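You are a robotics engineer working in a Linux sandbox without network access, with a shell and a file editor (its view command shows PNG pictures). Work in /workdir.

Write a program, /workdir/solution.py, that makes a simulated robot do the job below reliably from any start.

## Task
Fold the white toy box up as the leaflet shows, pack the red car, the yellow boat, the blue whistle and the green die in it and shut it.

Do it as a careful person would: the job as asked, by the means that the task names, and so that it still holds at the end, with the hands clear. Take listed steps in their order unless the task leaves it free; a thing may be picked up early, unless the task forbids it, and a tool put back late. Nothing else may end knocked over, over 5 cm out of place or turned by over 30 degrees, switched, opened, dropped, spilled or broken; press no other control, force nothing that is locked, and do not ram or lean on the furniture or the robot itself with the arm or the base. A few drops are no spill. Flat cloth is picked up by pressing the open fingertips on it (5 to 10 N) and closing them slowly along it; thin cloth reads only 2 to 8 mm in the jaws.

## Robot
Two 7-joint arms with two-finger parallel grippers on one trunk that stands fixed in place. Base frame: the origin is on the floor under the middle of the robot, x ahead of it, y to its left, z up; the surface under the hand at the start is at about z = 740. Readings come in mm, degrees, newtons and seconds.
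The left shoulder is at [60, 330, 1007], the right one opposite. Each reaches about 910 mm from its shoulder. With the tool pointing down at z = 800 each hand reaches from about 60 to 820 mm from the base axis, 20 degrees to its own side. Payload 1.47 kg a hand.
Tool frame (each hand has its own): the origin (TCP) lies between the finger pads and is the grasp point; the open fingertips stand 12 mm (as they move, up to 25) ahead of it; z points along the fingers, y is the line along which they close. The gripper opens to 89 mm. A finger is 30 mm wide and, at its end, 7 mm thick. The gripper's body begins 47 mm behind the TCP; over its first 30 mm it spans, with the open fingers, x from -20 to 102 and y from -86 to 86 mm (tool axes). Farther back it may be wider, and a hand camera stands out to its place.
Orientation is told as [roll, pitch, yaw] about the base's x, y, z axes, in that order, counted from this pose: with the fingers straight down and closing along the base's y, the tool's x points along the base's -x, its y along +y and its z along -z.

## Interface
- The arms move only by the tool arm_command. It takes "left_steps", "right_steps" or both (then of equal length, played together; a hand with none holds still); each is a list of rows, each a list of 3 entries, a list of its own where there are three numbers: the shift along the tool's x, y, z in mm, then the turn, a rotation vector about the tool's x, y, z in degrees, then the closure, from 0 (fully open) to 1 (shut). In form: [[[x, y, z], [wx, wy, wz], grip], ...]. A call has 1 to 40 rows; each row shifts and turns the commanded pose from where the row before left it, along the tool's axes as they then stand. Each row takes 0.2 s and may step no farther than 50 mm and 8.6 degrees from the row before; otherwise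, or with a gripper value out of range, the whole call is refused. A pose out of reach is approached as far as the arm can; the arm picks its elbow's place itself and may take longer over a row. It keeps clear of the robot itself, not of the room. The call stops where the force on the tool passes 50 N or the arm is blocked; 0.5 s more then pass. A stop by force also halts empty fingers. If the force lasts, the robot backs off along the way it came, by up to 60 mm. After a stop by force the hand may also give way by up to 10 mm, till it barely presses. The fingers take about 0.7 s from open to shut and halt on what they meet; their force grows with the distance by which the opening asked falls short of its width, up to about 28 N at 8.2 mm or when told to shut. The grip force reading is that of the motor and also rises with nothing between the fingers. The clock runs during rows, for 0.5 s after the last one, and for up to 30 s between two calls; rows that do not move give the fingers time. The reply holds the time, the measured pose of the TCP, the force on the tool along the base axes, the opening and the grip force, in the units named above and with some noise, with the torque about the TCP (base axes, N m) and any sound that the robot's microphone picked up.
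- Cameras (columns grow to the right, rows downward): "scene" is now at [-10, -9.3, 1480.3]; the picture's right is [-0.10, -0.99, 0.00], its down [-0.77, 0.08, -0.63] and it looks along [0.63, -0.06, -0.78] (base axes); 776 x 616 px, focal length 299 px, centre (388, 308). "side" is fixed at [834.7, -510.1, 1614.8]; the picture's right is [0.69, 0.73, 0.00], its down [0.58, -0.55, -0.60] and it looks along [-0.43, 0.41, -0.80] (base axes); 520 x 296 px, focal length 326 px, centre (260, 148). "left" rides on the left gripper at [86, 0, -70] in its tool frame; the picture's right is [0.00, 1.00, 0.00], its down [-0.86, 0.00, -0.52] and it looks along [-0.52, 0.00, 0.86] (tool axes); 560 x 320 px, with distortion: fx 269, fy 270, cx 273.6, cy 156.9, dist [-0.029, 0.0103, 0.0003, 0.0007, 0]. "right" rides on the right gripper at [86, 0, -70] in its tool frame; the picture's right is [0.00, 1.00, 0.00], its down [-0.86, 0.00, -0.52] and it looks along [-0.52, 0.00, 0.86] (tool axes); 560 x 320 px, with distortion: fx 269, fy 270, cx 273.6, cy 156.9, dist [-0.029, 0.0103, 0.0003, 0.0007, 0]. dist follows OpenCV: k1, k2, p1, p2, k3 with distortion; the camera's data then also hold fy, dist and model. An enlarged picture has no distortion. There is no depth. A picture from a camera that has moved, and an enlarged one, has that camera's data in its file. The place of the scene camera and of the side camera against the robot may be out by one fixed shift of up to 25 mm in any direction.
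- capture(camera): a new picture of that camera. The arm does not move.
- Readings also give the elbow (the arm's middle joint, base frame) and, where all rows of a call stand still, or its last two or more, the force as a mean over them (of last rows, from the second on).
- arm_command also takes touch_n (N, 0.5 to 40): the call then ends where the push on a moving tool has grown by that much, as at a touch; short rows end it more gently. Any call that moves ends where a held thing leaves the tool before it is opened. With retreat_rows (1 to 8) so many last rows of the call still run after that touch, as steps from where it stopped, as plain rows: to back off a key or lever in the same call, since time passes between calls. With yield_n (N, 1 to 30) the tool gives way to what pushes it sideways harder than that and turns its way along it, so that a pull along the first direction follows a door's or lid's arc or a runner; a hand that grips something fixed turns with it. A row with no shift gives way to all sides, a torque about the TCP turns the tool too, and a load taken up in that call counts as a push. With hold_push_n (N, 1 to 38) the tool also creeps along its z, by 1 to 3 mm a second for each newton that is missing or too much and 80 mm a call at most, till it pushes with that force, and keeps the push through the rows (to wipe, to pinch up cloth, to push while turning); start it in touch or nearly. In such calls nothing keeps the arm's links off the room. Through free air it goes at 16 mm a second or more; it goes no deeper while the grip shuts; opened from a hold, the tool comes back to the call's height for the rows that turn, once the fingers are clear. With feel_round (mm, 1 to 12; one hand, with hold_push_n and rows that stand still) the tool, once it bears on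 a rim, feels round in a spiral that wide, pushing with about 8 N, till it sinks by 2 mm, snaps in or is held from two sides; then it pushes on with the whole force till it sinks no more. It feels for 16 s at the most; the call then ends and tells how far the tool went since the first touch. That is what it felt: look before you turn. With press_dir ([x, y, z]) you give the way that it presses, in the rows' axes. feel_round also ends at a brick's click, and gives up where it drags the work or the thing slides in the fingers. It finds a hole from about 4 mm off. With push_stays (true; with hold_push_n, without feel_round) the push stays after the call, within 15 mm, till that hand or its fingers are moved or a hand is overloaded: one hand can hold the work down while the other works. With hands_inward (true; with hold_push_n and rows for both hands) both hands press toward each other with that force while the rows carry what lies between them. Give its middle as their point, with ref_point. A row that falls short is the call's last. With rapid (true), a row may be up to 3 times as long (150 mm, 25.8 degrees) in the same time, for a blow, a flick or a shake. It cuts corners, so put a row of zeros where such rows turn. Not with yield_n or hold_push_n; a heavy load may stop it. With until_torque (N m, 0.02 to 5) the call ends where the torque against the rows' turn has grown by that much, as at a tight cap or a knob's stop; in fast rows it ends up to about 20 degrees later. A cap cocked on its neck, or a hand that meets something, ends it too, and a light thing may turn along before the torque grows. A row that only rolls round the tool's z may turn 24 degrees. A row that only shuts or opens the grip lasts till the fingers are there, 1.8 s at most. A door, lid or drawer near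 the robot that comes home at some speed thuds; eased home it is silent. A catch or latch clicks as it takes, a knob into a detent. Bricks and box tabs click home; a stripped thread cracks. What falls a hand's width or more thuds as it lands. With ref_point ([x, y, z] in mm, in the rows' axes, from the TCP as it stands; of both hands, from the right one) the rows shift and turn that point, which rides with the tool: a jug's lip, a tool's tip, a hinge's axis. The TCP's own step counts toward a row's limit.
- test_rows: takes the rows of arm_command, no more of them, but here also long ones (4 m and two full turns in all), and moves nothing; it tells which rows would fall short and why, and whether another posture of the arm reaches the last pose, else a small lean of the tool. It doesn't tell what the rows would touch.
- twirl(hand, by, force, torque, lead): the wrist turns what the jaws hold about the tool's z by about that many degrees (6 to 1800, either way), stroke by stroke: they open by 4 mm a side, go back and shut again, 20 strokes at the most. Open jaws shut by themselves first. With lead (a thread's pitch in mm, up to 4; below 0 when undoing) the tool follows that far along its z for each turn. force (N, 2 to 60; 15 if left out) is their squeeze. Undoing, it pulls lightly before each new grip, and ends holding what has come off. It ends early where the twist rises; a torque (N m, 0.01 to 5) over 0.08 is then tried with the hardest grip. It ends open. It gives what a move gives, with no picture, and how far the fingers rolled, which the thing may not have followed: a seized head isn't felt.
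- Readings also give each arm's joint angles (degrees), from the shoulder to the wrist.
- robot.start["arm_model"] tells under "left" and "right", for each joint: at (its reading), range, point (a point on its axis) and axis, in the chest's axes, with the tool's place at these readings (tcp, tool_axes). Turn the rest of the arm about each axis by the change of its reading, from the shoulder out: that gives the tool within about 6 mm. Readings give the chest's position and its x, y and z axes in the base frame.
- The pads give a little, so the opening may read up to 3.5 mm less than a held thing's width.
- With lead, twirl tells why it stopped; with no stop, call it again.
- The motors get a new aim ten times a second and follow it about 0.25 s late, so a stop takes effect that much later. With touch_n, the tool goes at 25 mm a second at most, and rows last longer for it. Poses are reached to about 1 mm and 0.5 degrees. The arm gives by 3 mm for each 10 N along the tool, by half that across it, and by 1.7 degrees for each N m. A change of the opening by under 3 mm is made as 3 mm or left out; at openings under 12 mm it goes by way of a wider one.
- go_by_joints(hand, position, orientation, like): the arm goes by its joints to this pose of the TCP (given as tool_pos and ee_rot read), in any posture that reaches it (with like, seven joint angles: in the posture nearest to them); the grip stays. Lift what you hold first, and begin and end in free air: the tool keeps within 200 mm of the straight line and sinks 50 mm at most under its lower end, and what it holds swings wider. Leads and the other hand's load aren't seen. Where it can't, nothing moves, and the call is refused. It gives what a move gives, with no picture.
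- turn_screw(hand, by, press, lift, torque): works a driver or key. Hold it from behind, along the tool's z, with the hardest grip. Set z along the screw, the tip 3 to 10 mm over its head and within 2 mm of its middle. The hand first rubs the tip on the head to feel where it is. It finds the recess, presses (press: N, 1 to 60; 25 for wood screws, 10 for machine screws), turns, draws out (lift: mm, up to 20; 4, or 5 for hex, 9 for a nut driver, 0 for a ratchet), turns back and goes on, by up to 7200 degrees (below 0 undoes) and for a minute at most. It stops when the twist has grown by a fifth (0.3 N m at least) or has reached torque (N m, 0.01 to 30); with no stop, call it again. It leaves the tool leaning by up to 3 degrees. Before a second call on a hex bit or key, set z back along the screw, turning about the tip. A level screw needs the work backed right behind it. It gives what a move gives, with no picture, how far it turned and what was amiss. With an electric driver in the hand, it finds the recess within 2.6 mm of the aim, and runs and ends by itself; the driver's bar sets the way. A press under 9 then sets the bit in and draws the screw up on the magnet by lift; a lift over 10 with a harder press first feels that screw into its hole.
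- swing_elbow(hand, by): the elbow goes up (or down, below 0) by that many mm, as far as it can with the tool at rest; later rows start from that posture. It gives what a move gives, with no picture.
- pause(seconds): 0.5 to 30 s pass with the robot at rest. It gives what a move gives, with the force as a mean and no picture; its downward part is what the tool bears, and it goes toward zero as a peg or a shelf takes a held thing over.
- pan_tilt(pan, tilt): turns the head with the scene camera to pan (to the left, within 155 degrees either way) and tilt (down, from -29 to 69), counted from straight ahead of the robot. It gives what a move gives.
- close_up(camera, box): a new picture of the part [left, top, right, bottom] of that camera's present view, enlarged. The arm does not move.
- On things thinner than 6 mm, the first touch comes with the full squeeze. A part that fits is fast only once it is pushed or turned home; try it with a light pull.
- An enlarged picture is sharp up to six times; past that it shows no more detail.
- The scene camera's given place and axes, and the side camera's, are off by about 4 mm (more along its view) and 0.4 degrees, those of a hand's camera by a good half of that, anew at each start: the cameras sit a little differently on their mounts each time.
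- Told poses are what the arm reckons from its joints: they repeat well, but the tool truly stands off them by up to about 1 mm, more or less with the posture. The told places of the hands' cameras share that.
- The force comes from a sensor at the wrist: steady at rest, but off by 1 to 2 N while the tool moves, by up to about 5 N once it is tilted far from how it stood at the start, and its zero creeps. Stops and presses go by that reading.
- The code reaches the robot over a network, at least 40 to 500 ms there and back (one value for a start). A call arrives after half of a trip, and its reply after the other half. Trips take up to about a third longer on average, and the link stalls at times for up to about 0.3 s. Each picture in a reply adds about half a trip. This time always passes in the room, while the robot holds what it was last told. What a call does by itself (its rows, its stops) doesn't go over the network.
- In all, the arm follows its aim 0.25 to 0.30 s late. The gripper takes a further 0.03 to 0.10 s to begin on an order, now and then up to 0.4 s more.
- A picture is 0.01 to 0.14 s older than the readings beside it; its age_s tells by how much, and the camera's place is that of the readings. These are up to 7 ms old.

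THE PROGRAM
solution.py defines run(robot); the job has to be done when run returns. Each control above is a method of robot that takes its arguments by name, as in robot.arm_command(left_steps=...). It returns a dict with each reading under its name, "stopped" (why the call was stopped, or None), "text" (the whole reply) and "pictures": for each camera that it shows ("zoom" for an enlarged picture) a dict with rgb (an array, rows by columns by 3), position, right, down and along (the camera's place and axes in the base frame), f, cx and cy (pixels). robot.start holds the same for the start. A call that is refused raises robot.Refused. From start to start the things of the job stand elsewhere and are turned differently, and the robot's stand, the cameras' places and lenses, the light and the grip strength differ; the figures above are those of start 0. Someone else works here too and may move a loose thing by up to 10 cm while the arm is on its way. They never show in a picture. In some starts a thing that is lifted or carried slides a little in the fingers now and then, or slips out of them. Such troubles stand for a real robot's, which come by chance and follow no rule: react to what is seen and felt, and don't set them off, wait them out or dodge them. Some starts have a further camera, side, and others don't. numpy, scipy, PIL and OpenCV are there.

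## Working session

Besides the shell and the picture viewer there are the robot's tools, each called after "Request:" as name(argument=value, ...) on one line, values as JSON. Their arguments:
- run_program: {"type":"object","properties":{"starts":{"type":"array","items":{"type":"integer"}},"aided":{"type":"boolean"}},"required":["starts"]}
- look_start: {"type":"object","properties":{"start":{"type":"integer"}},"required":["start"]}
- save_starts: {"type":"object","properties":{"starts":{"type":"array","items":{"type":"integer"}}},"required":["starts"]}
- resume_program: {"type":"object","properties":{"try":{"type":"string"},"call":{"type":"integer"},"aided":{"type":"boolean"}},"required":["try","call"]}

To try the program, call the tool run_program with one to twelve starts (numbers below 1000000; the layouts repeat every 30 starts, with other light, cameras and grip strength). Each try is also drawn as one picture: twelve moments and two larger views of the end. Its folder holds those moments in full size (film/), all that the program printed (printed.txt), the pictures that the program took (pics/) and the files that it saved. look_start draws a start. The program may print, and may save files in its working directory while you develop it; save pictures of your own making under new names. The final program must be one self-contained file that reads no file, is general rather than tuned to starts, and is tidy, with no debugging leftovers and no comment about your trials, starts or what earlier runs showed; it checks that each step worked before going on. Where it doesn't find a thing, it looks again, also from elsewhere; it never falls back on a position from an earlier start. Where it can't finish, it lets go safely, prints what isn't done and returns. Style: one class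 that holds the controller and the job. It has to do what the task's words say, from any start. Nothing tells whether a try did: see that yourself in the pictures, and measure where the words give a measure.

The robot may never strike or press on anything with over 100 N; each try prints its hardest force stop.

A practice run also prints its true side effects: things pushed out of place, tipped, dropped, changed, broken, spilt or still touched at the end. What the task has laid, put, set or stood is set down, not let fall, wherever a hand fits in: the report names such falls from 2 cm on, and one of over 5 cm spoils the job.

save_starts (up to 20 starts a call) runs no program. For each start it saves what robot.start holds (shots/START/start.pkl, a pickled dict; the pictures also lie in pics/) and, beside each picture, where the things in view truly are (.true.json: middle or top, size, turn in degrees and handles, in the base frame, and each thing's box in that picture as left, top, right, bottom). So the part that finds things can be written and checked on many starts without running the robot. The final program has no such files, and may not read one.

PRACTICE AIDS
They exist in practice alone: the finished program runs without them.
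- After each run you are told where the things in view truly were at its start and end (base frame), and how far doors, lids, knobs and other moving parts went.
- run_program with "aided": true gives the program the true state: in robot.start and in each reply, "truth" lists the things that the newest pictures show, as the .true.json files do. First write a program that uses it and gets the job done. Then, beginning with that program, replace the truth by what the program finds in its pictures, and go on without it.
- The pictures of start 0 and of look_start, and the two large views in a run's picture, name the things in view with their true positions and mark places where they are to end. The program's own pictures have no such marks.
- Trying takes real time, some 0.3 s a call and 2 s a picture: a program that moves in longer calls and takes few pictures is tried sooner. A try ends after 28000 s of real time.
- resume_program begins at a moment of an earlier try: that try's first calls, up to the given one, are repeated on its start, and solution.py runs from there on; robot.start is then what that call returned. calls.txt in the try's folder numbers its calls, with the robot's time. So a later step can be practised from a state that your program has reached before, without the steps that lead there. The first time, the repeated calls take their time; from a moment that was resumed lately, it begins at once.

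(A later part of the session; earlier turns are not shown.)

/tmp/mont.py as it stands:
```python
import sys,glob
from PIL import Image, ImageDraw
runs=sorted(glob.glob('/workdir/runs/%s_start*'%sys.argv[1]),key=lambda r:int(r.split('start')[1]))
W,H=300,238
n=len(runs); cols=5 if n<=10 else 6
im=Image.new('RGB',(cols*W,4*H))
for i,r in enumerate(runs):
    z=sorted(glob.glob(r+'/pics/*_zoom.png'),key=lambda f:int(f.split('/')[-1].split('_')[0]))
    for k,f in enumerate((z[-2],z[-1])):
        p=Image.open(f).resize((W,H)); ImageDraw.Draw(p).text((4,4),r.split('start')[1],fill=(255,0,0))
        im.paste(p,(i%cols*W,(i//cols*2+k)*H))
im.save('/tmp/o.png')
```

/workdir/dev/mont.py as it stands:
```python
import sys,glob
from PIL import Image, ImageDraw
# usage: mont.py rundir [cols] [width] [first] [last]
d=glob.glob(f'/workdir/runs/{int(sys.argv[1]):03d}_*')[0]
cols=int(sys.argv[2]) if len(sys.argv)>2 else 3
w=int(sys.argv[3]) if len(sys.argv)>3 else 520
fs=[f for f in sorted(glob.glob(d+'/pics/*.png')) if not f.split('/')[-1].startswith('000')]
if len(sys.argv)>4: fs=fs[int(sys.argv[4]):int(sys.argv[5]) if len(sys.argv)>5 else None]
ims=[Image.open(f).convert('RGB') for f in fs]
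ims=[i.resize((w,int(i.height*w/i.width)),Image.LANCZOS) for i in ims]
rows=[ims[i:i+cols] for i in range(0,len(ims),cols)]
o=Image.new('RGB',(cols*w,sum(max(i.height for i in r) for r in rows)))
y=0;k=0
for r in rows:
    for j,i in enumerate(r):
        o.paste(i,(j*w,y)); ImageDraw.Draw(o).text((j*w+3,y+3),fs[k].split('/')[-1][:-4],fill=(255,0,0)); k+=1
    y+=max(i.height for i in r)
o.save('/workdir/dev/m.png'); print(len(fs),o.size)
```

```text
truly, at the start (base frame, mm): white toy box middle [657.0, 67.0, 741.0], turned 167.0 degrees; red car middle [811.0, 360.0, 749.0], turned 179.0 degrees; white toy box inside top [657.0, 66.0, 742.0], turned 167.0 degrees; yellow boat middle [714.0, -277.0, 750.0], turned 85.0 degrees; blue whistle middle [515.0, -297.0, 748.0], turned 156.0 degrees; green die middle [457.0, 309.0, 750.0], turned 108.0 degrees; white toy box right lid wing middle [514.0, -101.0, 741.0], turned to 0.0 degrees (shut 90.0, open 0.0); white toy box lid flap middle [594.0, -209.0, 741.0], turned to 0.0 degrees (shut 90.0, open 0.0); white toy box lid middle [614.0, -120.0, 741.0], turned to 0.0 degrees (shut 90.0, open 0.0); white toy box right back ear middle [527.0, -3.0, 741.0], turned to 0.0 degrees (shut 90.0, open 0.0); white toy box back wall middle [635.0, -28.0, 741.0], turned to -0.0 degrees (shut 90.0, open 0.0); white toy box left lid wing middle [714.0, -147.0, 741.0], turned to 0.0 degrees (shut 90.0, open 0.0); white toy box right side middle [548.0, 92.0, 741.0], turned to -0.0 degrees (shut 90.0, open 0.0); white toy box right front ear middle [571.0, 189.0, 741.0], turned to -0.0 degrees (shut 90.0, open 0.0); white toy box left back ear middle [745.0, -53.0, 741.0], turned to 0.0 degrees (shut 90.0, open 0.0); white axle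 pin middle [553.0, -540.0, 759.0], turned 0.0 degrees
truly, at the end (base frame, mm): white toy box middle [515.0, 65.0, 741.0], turned -180.0 degrees; red car middle [530.0, 100.0, 751.0], turned 179.0 degrees; white toy box inside top [515.0, 64.0, 742.0], turned -180.0 degrees; yellow boat middle [483.0, 39.0, 752.0], turned 86.0 degrees; blue whistle middle [548.0, 48.0, 750.0], turned 88.0 degrees; green die middle [474.0, 102.0, 752.0], turned 180.0 degrees; white toy box wall top middle [515.0, 135.0, 793.0], turned to 89.9 degrees (shut 90.0, open 0.0); white toy box front wall middle [515.0, 138.0, 767.0], turned to 89.5 degrees (shut 90.0, open 0.0); white toy box lid flap middle [515.0, 129.0, 773.0], turned to 88.2 degrees (shut 90.0, open 0.0); white toy box inner wall middle [515.0, 133.0, 767.0], turned to 89.3 degrees (shut 90.0, open 0.0); white toy box right lid wing middle [433.0, 63.0, 774.0], turned to 91.4 degrees (shut 90.0, open 0.0); white toy box left front ear middle [572.0, 136.0, 767.0], turned to 89.6 degrees (shut 90.0, open 0.0); white toy box right side middle [429.0, 65.0, 767.0], turned to 90.0 degrees (shut 90.0, open 0.0); white toy box lid middle [515.0, 60.0, 794.0], turned to 91.6 degrees (shut 90.0, open 0.0); white axle pin middle [553.0, -540.0, 759.0], turned 0.0 degrees; yellow felt plug middle [472.0, -595.0, 753.0], turned -90.0 degrees
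truly, parts that move: white toy box right lid wing turns from 90 (shut) to 0 (open) degrees: 0 at the start, -0.1 to 154.3 on the way, 91.4 at the end; white toy box lid flap turns from 90 (shut) to 0 (open) degrees: 0 at the start, 0 to 139.5 on the way, 88.2 at the end; white toy box lid turns from 90 (shut) to 0 (open) degrees: 0 at the start, -1 to 92 on the way, 91.6 at the end; white toy box right back ear turns from 90 (shut) to 0 (open) degrees: 0 at the start, -22.7 to 154.3 on the way, 89.7 at the end; white toy box back wall turns from 90 (shut) to 0 (open) degrees: -0 at the start, -1.1 to 90.5 on the way, 87.7 at the end; white toy box left lid wing turns from 90 (shut) to 0 (open) degrees: 0 at the start, 0 to 153.1 on the way, 90.1 at the end; white toy box right side turns from 90 (shut) to 0 (open) degrees: -0 at the start, -0 to 147.2 on the way, 90 at the end; white toy box right front ear turns from 90 (shut) to 0 (open) degrees: -0 at the start, -22.8 to 150.4 on the way, 89.6 at the end
The box is folded, packed and shut.

start 144: the program ran to its end; ended at 933 s after 516 calls; force stops 0; side effects: none; picture: runs/087_start144/film.png
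truly, at the start (base frame, mm): white toy box middle [595.0, 10.0, 741.0], turned 163.0 degrees; red car middle [468.0, 211.0, 749.0], turned 114.0 degrees; white toy box inside top [595.0, 8.0, 742.0], turned 163.0 degrees; yellow boat middle [636.0, -415.0, 750.0], turned 8.0 degrees; blue whistle middle [688.0, -345.0, 748.0], turned -2.0 degrees; green die middle [740.0, 225.0, 750.0], turned 12.0 degrees; white toy box lid flap middle [511.0, -261.0, 741.0], turned to 0.0 degrees (shut 90.0, open 0.0); white toy box left lid wing middle [635.0, -208.0, 741.0], turned to 0.0 degrees (shut 90.0, open 0.0); white toy box right front ear middle [518.0, 137.0, 741.0], turned to -0.0 degrees (shut 90.0, open 0.0); white toy box lid middle [538.0, -174.0, 741.0], turned to 0.0 degrees (shut 90.0, open 0.0); white toy box right side middle [488.0, 43.0, 741.0], turned to -0.0 degrees (shut 90.0, open 0.0); white toy box right lid wing middle [439.0, -147.0, 741.0], turned to 0.0 degrees (shut 90.0, open 0.0); white toy box left back ear middle [673.0, -117.0, 741.0], turned to 0.0 degrees (shut 90.0, open 0.0); white toy box front wall middle [625.0, 103.0, 741.0], turned to -0.0 degrees (shut 90.0, open 0.0); white toy box wall top middle [633.0, 130.0, 741.0], turned to -0.0 degrees (shut 90.0, open 0.0); white toy box inner wall middle [641.0, 157.0, 741.0], turned to -0.0 degrees (shut 90.0, open 0.0)
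truly, at the end (base frame, mm): white toy box middle [514.0, 58.0, 741.0], turned 180.0 degrees; red car middle [534.0, 93.0, 751.0], turned -179.0 degrees; white toy box inside top [514.0, 57.0, 742.0], turned 180.0 degrees; yellow boat middle [482.0, 33.0, 752.0], turned -85.0 degrees; blue whistle middle [545.0, 25.0, 750.0], turned -95.0 degrees; green die middle [473.0, 100.0, 752.0], turned 89.0 degrees; white toy box wall top middle [515.0, 128.0, 793.0], turned to 89.3 degrees (shut 90.0, open 0.0); white toy box right front ear middle [458.0, 128.0, 767.0], turned to 89.6 degrees (shut 90.0, open 0.0); white toy box front wall middle [515.0, 130.0, 767.0], turned to 89.5 degrees (shut 90.0, open 0.0); white toy box lid flap middle [515.0, 122.0, 771.0], turned to 87.6 degrees (shut 90.0, open 0.0); white toy box inner wall middle [515.0, 125.0, 767.0], turned to 89.9 degrees (shut 90.0, open 0.0); white toy box right lid wing middle [431.0, 57.0, 773.0], turned to 88.5 degrees (shut 90.0, open 0.0); white toy box left front ear middle [572.0, 127.0, 767.0], turned to 89.6 degrees (shut 90.0, open 0.0); white toy box right side middle [428.0, 59.0, 767.0], turned to 90.0 degrees (shut 90.0, open 0.0); white toy box lid middle [514.0, 52.0, 793.0], turned to 92.2 degrees (shut 90.0, open 0.0); white toy box right back ear middle [456.0, -11.0, 767.0], turned to 89.6 degrees (shut 90.0, open 0.0)
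truly, parts that move: white toy box lid flap turns from 90 (shut) to 0 (open) degrees: 0 at the start, 0 to 136.6 on the way, 87.6 at the end; white toy box left lid wing turns from 90 (shut) to 0 (open) degrees: 0 at the start, 0 to 154.7 on the way, 91.8 at the end; white toy box right front ear turns from 90 (shut) to 0 (open) degrees: -0 at the start, -19.8 to 153.3 on the way, 89.6 at the end; white toy box lid turns from 90 (shut) to 0 (open) degrees: 0 at the start, -0.8 to 92.2 on the way, 92.2 at the end; white toy box right side turns from 90 (shut) to 0 (open) degrees: -0 at the start, -0 to 146.2 on the way, 90 at the end; white toy box right lid wing turns from 90 (shut) to 0 (open) degrees: 0 at the start, -0.2 to 149.8 on the way, 88.5 at the end; white toy box left back ear turns from 90 (shut) to 0 (open) degrees: 0 at the start, -20.3 to 151.8 on the way, 89.5 at the end; white toy box front wall turns from 90 (shut) to 0 (open) degrees: -0 at the start, -0.1 to 90.9 on the way, 89.5 at the end
The box is folded, packed and shut.

start 146: the program ran to its end; ended at 913 s after 503 calls; force stops 0; side effects: none; picture: runs/087_start146/film.png
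truly, at the start (base frame, mm): white toy box middle [577.0, 49.0, 741.0], turned -170.0 degrees; red car middle [716.0, 233.0, 749.0], turned -152.0 degrees; white toy box inside top [577.0, 48.0, 742.0], turned -170.0 degrees; yellow boat middle [633.0, -352.0, 750.0], turned 64.0 degrees; blue whistle middle [545.0, -344.0, 748.0], turned 34.0 degrees; green die middle [591.0, 383.0, 750.0], turned 125.0 degrees; white toy box right lid wing middle [509.0, -162.0, 741.0], turned to 0.0 degrees (shut 90.0, open 0.0); white toy box lid flap middle [625.0, -230.0, 741.0], turned to 0.0 degrees (shut 90.0, open 0.0); white toy box right front ear middle [450.0, 127.0, 741.0], turned to -0.0 degrees (shut 90.0, open 0.0); white toy box lid middle [610.0, -141.0, 741.0], turned to 0.0 degrees (shut 90.0, open 0.0); white toy box right back ear middle [484.0, -66.0, 741.0], turned to 0.0 degrees (shut 90.0, open 0.0); white toy box inner wall middle [551.0, 201.0, 741.0], turned to -0.0 degrees (shut 90.0, open 0.0); white toy box wall top middle [555.0, 174.0, 741.0], turned to -0.0 degrees (shut 90.0, open 0.0); white toy box front wall middle [560.0, 146.0, 741.0], turned to -0.0 degrees (shut 90.0, open 0.0); white toy box right side middle [467.0, 30.0, 741.0], turned to -0.0 degrees (shut 90.0, open 0.0); white toy box back wall middle [594.0, -48.0, 741.0], turned to -0.0 degrees (shut 90.0, open 0.0)
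truly, at the end (base frame, mm): white toy box middle [514.0, 57.0, 741.0], turned -180.0 degrees; red car middle [535.0, 93.0, 751.0], turned 179.0 degrees; white toy box inside top [514.0, 56.0, 742.0], turned -180.0 degrees; yellow boat middle [483.0, 35.0, 752.0], turned 93.0 degrees; blue whistle middle [548.0, 35.0, 750.0], turned 78.0 degrees; green die middle [471.0, 87.0, 752.0], turned 90.0 degrees; white toy box wall top middle [514.0, 127.0, 793.0], turned to 89.1 degrees (shut 90.0, open 0.0); white toy box right front ear middle [457.0, 127.0, 767.0], turned to 89.6 degrees (shut 90.0, open 0.0); white toy box front wall middle [514.0, 129.0, 767.0], turned to 89.5 degrees (shut 90.0, open 0.0); white toy box lid flap middle [514.0, 121.0, 773.0], turned to 88.2 degrees (shut 90.0, open 0.0); white toy box inner wall middle [514.0, 124.0, 767.0], turned to 90.1 degrees (shut 90.0, open 0.0); white toy box left front ear middle [571.0, 127.0, 767.0], turned to 89.6 degrees (shut 90.0, open 0.0); white toy box right lid wing middle [431.0, 55.0, 774.0], turned to 89.9 degrees (shut 90.0, open 0.0); white toy box right side middle [428.0, 57.0, 767.0], turned to 90.0 degrees (shut 90.0, open 0.0); white toy box lid middle [514.0, 51.0, 794.0], turned to 91.6 degrees (shut 90.0, open 0.0); white axle pin middle [503.0, -590.0, 759.0], turned 0.0 degrees
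truly, parts that move: white toy box right lid wing turns from 90 (shut) to 0 (open) degrees: 0 at the start, 0 to 152.3 on the way, 89.9 at the end; white toy box lid flap turns from 90 (shut) to 0 (open) degrees: 0 at the start, 0 to 138.2 on the way, 88.2 at the end; white toy box right front ear turns from 90 (shut) to 0 (open) degrees: -0 at the start, -23.5 to 152.3 on the way, 89.6 at the end; white toy box lid turns from 90 (shut) to 0 (open) degrees: 0 at the start, -0.8 to 91.8 on the way, 91.6 at the end; white toy box right back ear turns from 90 (shut) to 0 (open) degrees: 0 at the start, -23.4 to 153.7 on the way, 89.6 at the end; white toy box inner wall turns from 90 (shut) to 0 (open) degrees: -0 at the start, -0 to 131.3 on the way, 90.1 at the end; white toy box wall top turns from 90 (shut) to 0 (open) degrees: -0 at the start, -0.5 to 90.1 on the way, 89.1 at the end; white toy box front wall turns from 90 (shut) to 0 (open) degrees: -0 at the start, -0.1 to 90.8 on the way, 89.5 at the end
The box is folded, packed and shut.

start 148: the program ran to its end; ended at 862 s after 493 calls; force stops 0; side effects: none; picture: runs/087_start148/film.png
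truly, at the start (base frame, mm): white toy box middle [621.0, -51.0, 741.0], turned 9.0 degrees; red car middle [615.0, 415.0, 749.0], turned -52.0 degrees; white toy box inside top [621.0, -50.0, 742.0], turned 9.0 degrees; yellow boat middle [594.0, -433.0, 750.0], turned -98.0 degrees; blue whistle middle [498.0, -260.0, 748.0], turned -49.0 degrees; green die middle [690.0, 338.0, 750.0], turned -22.0 degrees; white toy box left lid wing middle [490.0, 127.0, 741.0], turned to 0.0 degrees (shut 90.0, open 0.0); white toy box lid middle [592.0, 139.0, 741.0], turned to 0.0 degrees (shut 90.0, open 0.0); white toy box lid flap middle [578.0, 228.0, 741.0], turned to 0.0 degrees (shut 90.0, open 0.0); white toy box left back ear middle [496.0, 28.0, 741.0], turned to 0.0 degrees (shut 90.0, open 0.0); white toy box back wall middle [606.0, 46.0, 741.0], turned to -0.0 degrees (shut 90.0, open 0.0); white toy box right lid wing middle [693.0, 158.0, 741.0], turned to 0.0 degrees (shut 90.0, open 0.0); white toy box left side middle [510.0, -68.0, 741.0], turned to -0.0 degrees (shut 90.0, open 0.0); white toy box right back ear middle [717.0, 62.0, 741.0], turned to 0.0 degrees (shut 90.0, open 0.0); white toy box left front ear middle [526.0, -166.0, 741.0], turned to -0.0 degrees (shut 90.0, open 0.0); white toy box right side middle [732.0, -34.0, 741.0], turned to -0.0 degrees (shut 90.0, open 0.0)
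truly, at the end (base frame, mm): white toy box middle [515.0, -58.0, 741.0], turned 0.0 degrees; white toy box inside top [515.0, -57.0, 742.0], turned 0.0 degrees; yellow boat middle [479.0, -40.0, 752.0], turned -92.0 degrees; blue whistle middle [546.0, -35.0, 750.0], turned -94.0 degrees; green die middle [473.0, -88.0, 752.0], turned 90.0 degrees; white toy box wall top middle [515.0, -128.0, 793.0], turned to 88.7 degrees (shut 90.0, open 0.0); white toy box left front ear middle [458.0, -128.0, 767.0], turned to 89.6 degrees (shut 90.0, open 0.0); white toy box front wall middle [515.0, -131.0, 767.0], turned to 89.5 degrees (shut 90.0, open 0.0); white toy box lid flap middle [515.0, -122.0, 773.0], turned to 88.2 degrees (shut 90.0, open 0.0); white toy box inner wall middle [515.0, -125.0, 767.0], turned to 90.5 degrees (shut 90.0, open 0.0); white toy box left lid wing middle [432.0, -56.0, 774.0], turned to 89.4 degrees (shut 90.0, open 0.0); white toy box right front ear middle [571.0, -128.0, 767.0], turned to 89.6 degrees (shut 90.0, open 0.0); white toy box left side middle [429.0, -58.0, 767.0], turned to 90.4 degrees (shut 90.0, open 0.0); white toy box lid middle [515.0, -53.0, 794.0], turned to 91.6 degrees (shut 90.0, open 0.0); white axle pin middle [503.0, -590.0, 759.0], turned 0.0 degrees; white toy box left back ear middle [457.0, 12.0, 767.0], turned to 89.5 degrees (shut 90.0, open 0.0)
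truly, parts that move: white toy box left lid wing turns from 90 (shut) to 0 (open) degrees: 0 at the start, 0 to 151.4 on the way, 89.4 at the end; white toy box lid turns from 90 (shut) to 0 (open) degrees: 0 at the start, -0.7 to 91.7 on the way, 91.6 at the end; white toy box lid flap turns from 90 (shut) to 0 (open) degrees: 0 at the start, 0 to 136.5 on the way, 88.2 at the end; white toy box left back ear turns from 90 (shut) to 0 (open) degrees: 0 at the start, -24.4 to 153.3 on the way, 89.5 at the end; white toy box back wall turns from 90 (shut) to 0 (open) degrees: -0 at the start, -1.2 to 90.5 on the way, 87.7 at the end; white toy box right lid wing turns from 90 (shut) to 0 (open) degrees: 0 at the start, 0 to 156 on the way, 91.7 at the end; white toy box left side turns from 90 (shut) to 0 (open) degrees: -0 at the start, -0 to 147.8 on the way, 90.4 at the end; white toy box right back ear turns from 90 (shut) to 0 (open) degrees: 0 at the start, -14.6 to 150.9 on the way, 89.5 at the end
The box is folded, packed and shut.
```

```bash
cd /workdir; python3 /tmp/mont.py 087; cmp solution.py runs/087_start148/solution.py && echo same; grep -nE "open\(|pickle|truth|\.save|imwrite" solution.py; for d in runs/087_*; do echo $d: $(cat $d/printed.txt | tr '\n' '|'); done
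```

```text
same
runs/087_start122: The box is folded, packed and shut.|
runs/087_start123: The box is folded, packed and shut.|
runs/087_start125: The box is folded, packed and shut.|
runs/087_start127: The box is folded, packed and shut.|
runs/087_start128: Trying again: the fingers missed the red car|The box is folded, packed and shut.|
runs/087_start129: Trying again: the fingers missed the red car|Trying again: the toy slipped out|The box is folded, packed and shut.|
runs/087_start141: The box is folded, packed and shut.|
runs/087_start142: The box is folded, packed and shut.|
runs/087_start144: The box is folded, packed and shut.|
runs/087_start146: The box is folded, packed and shut.|
runs/087_start148: The box is folded, packed and shut.|
runs/087_start160: The box is folded, packed and shut.|
```

View /tmp/o.png

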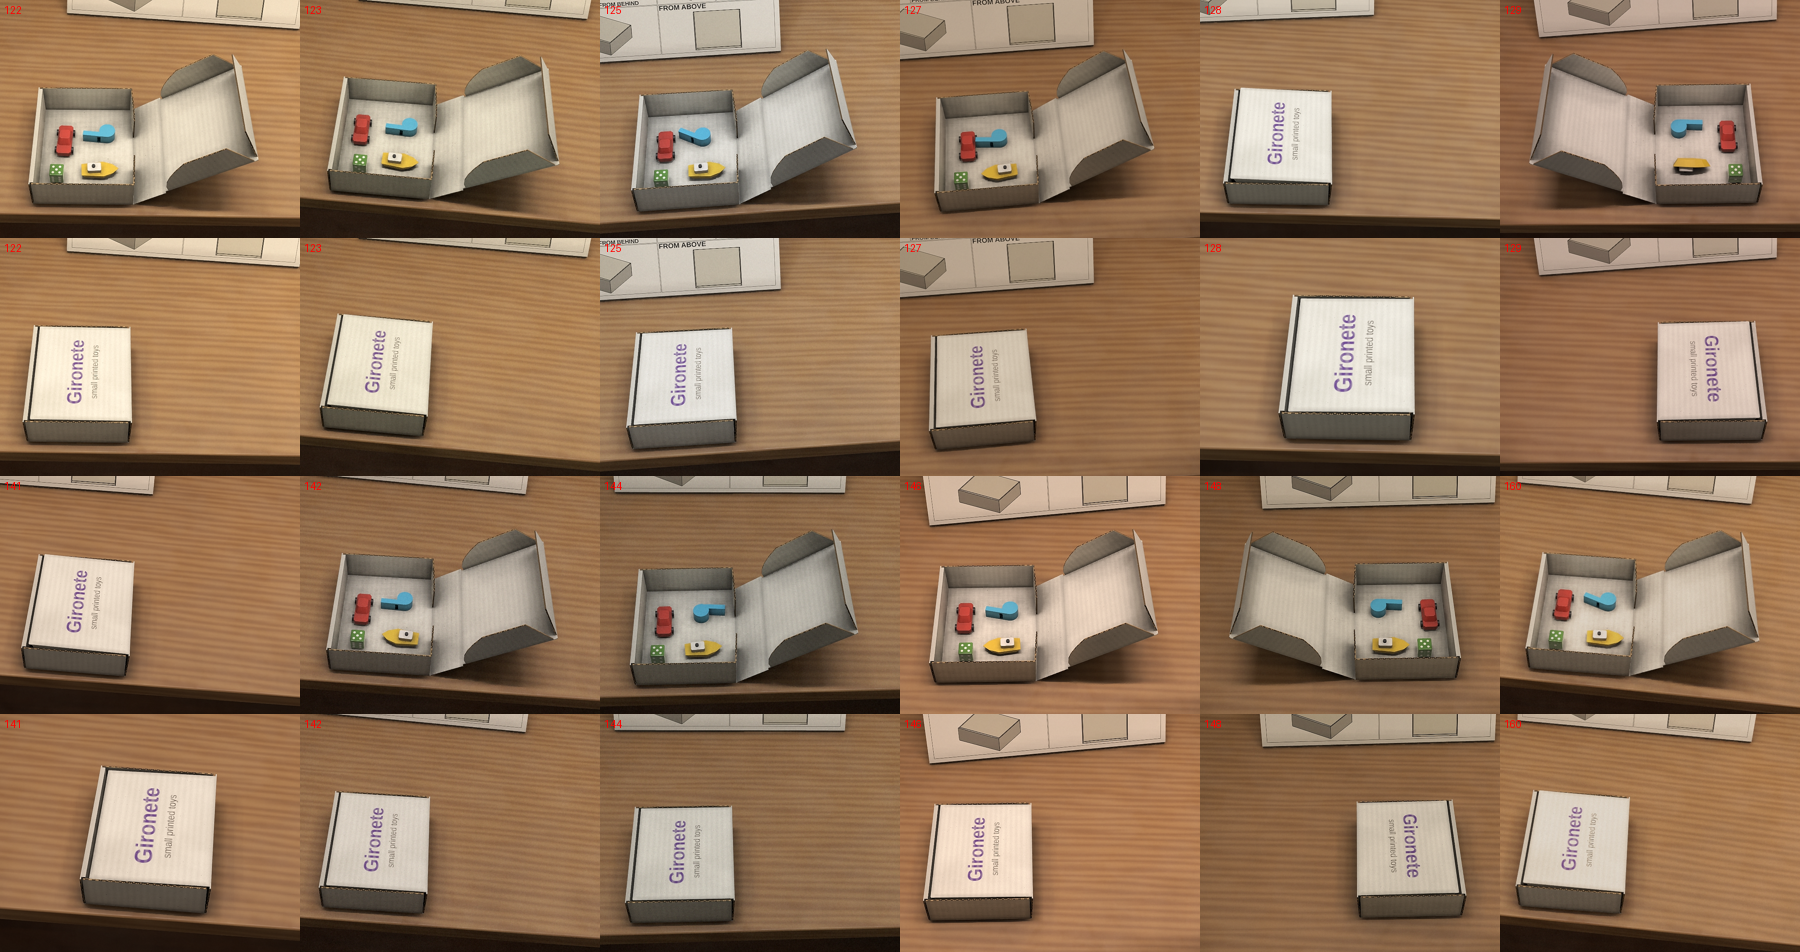

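View /workdir/runs/087_start148/film.png

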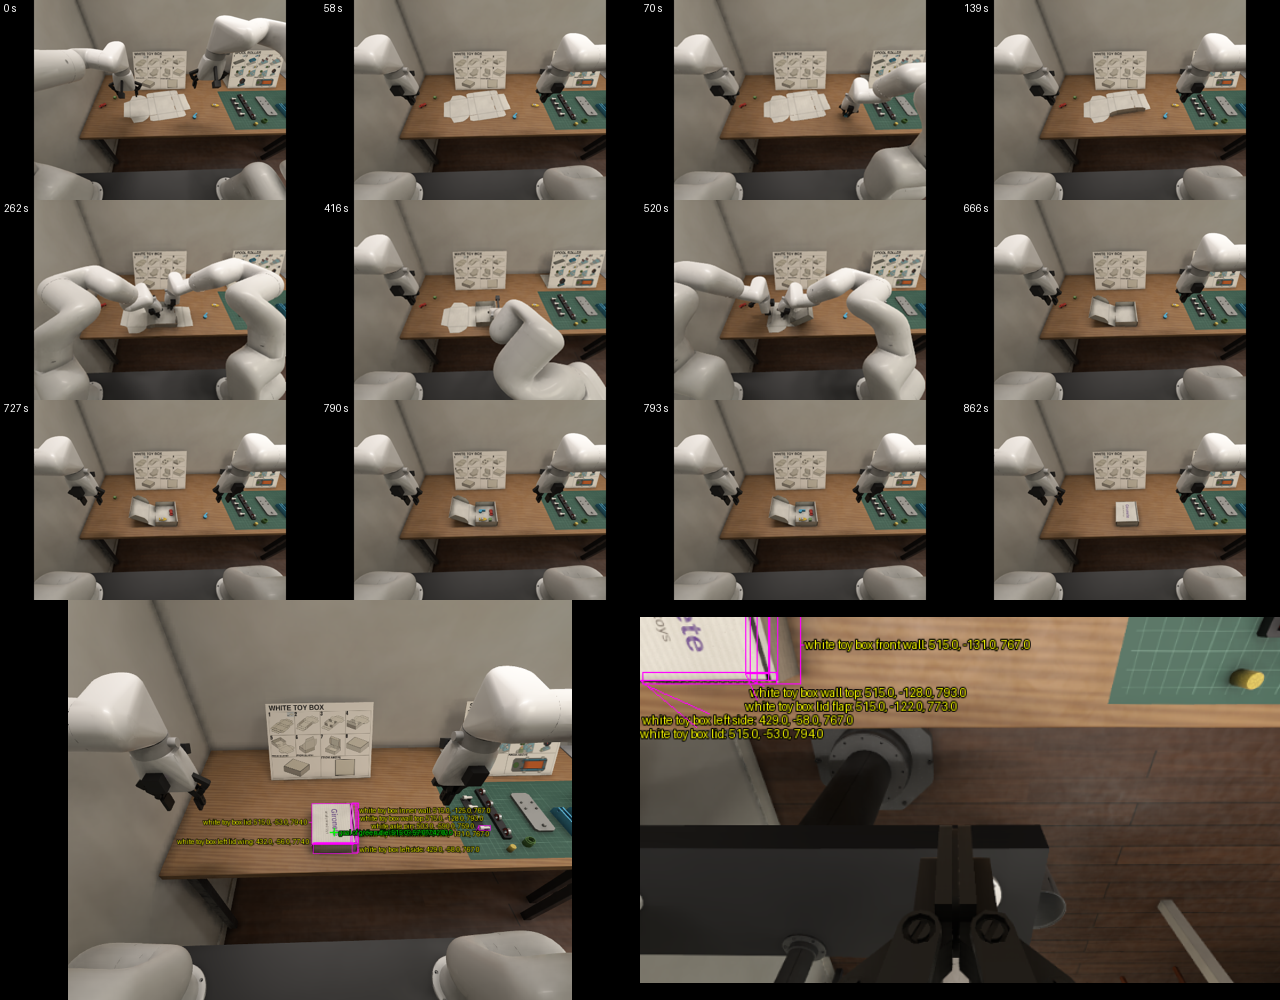

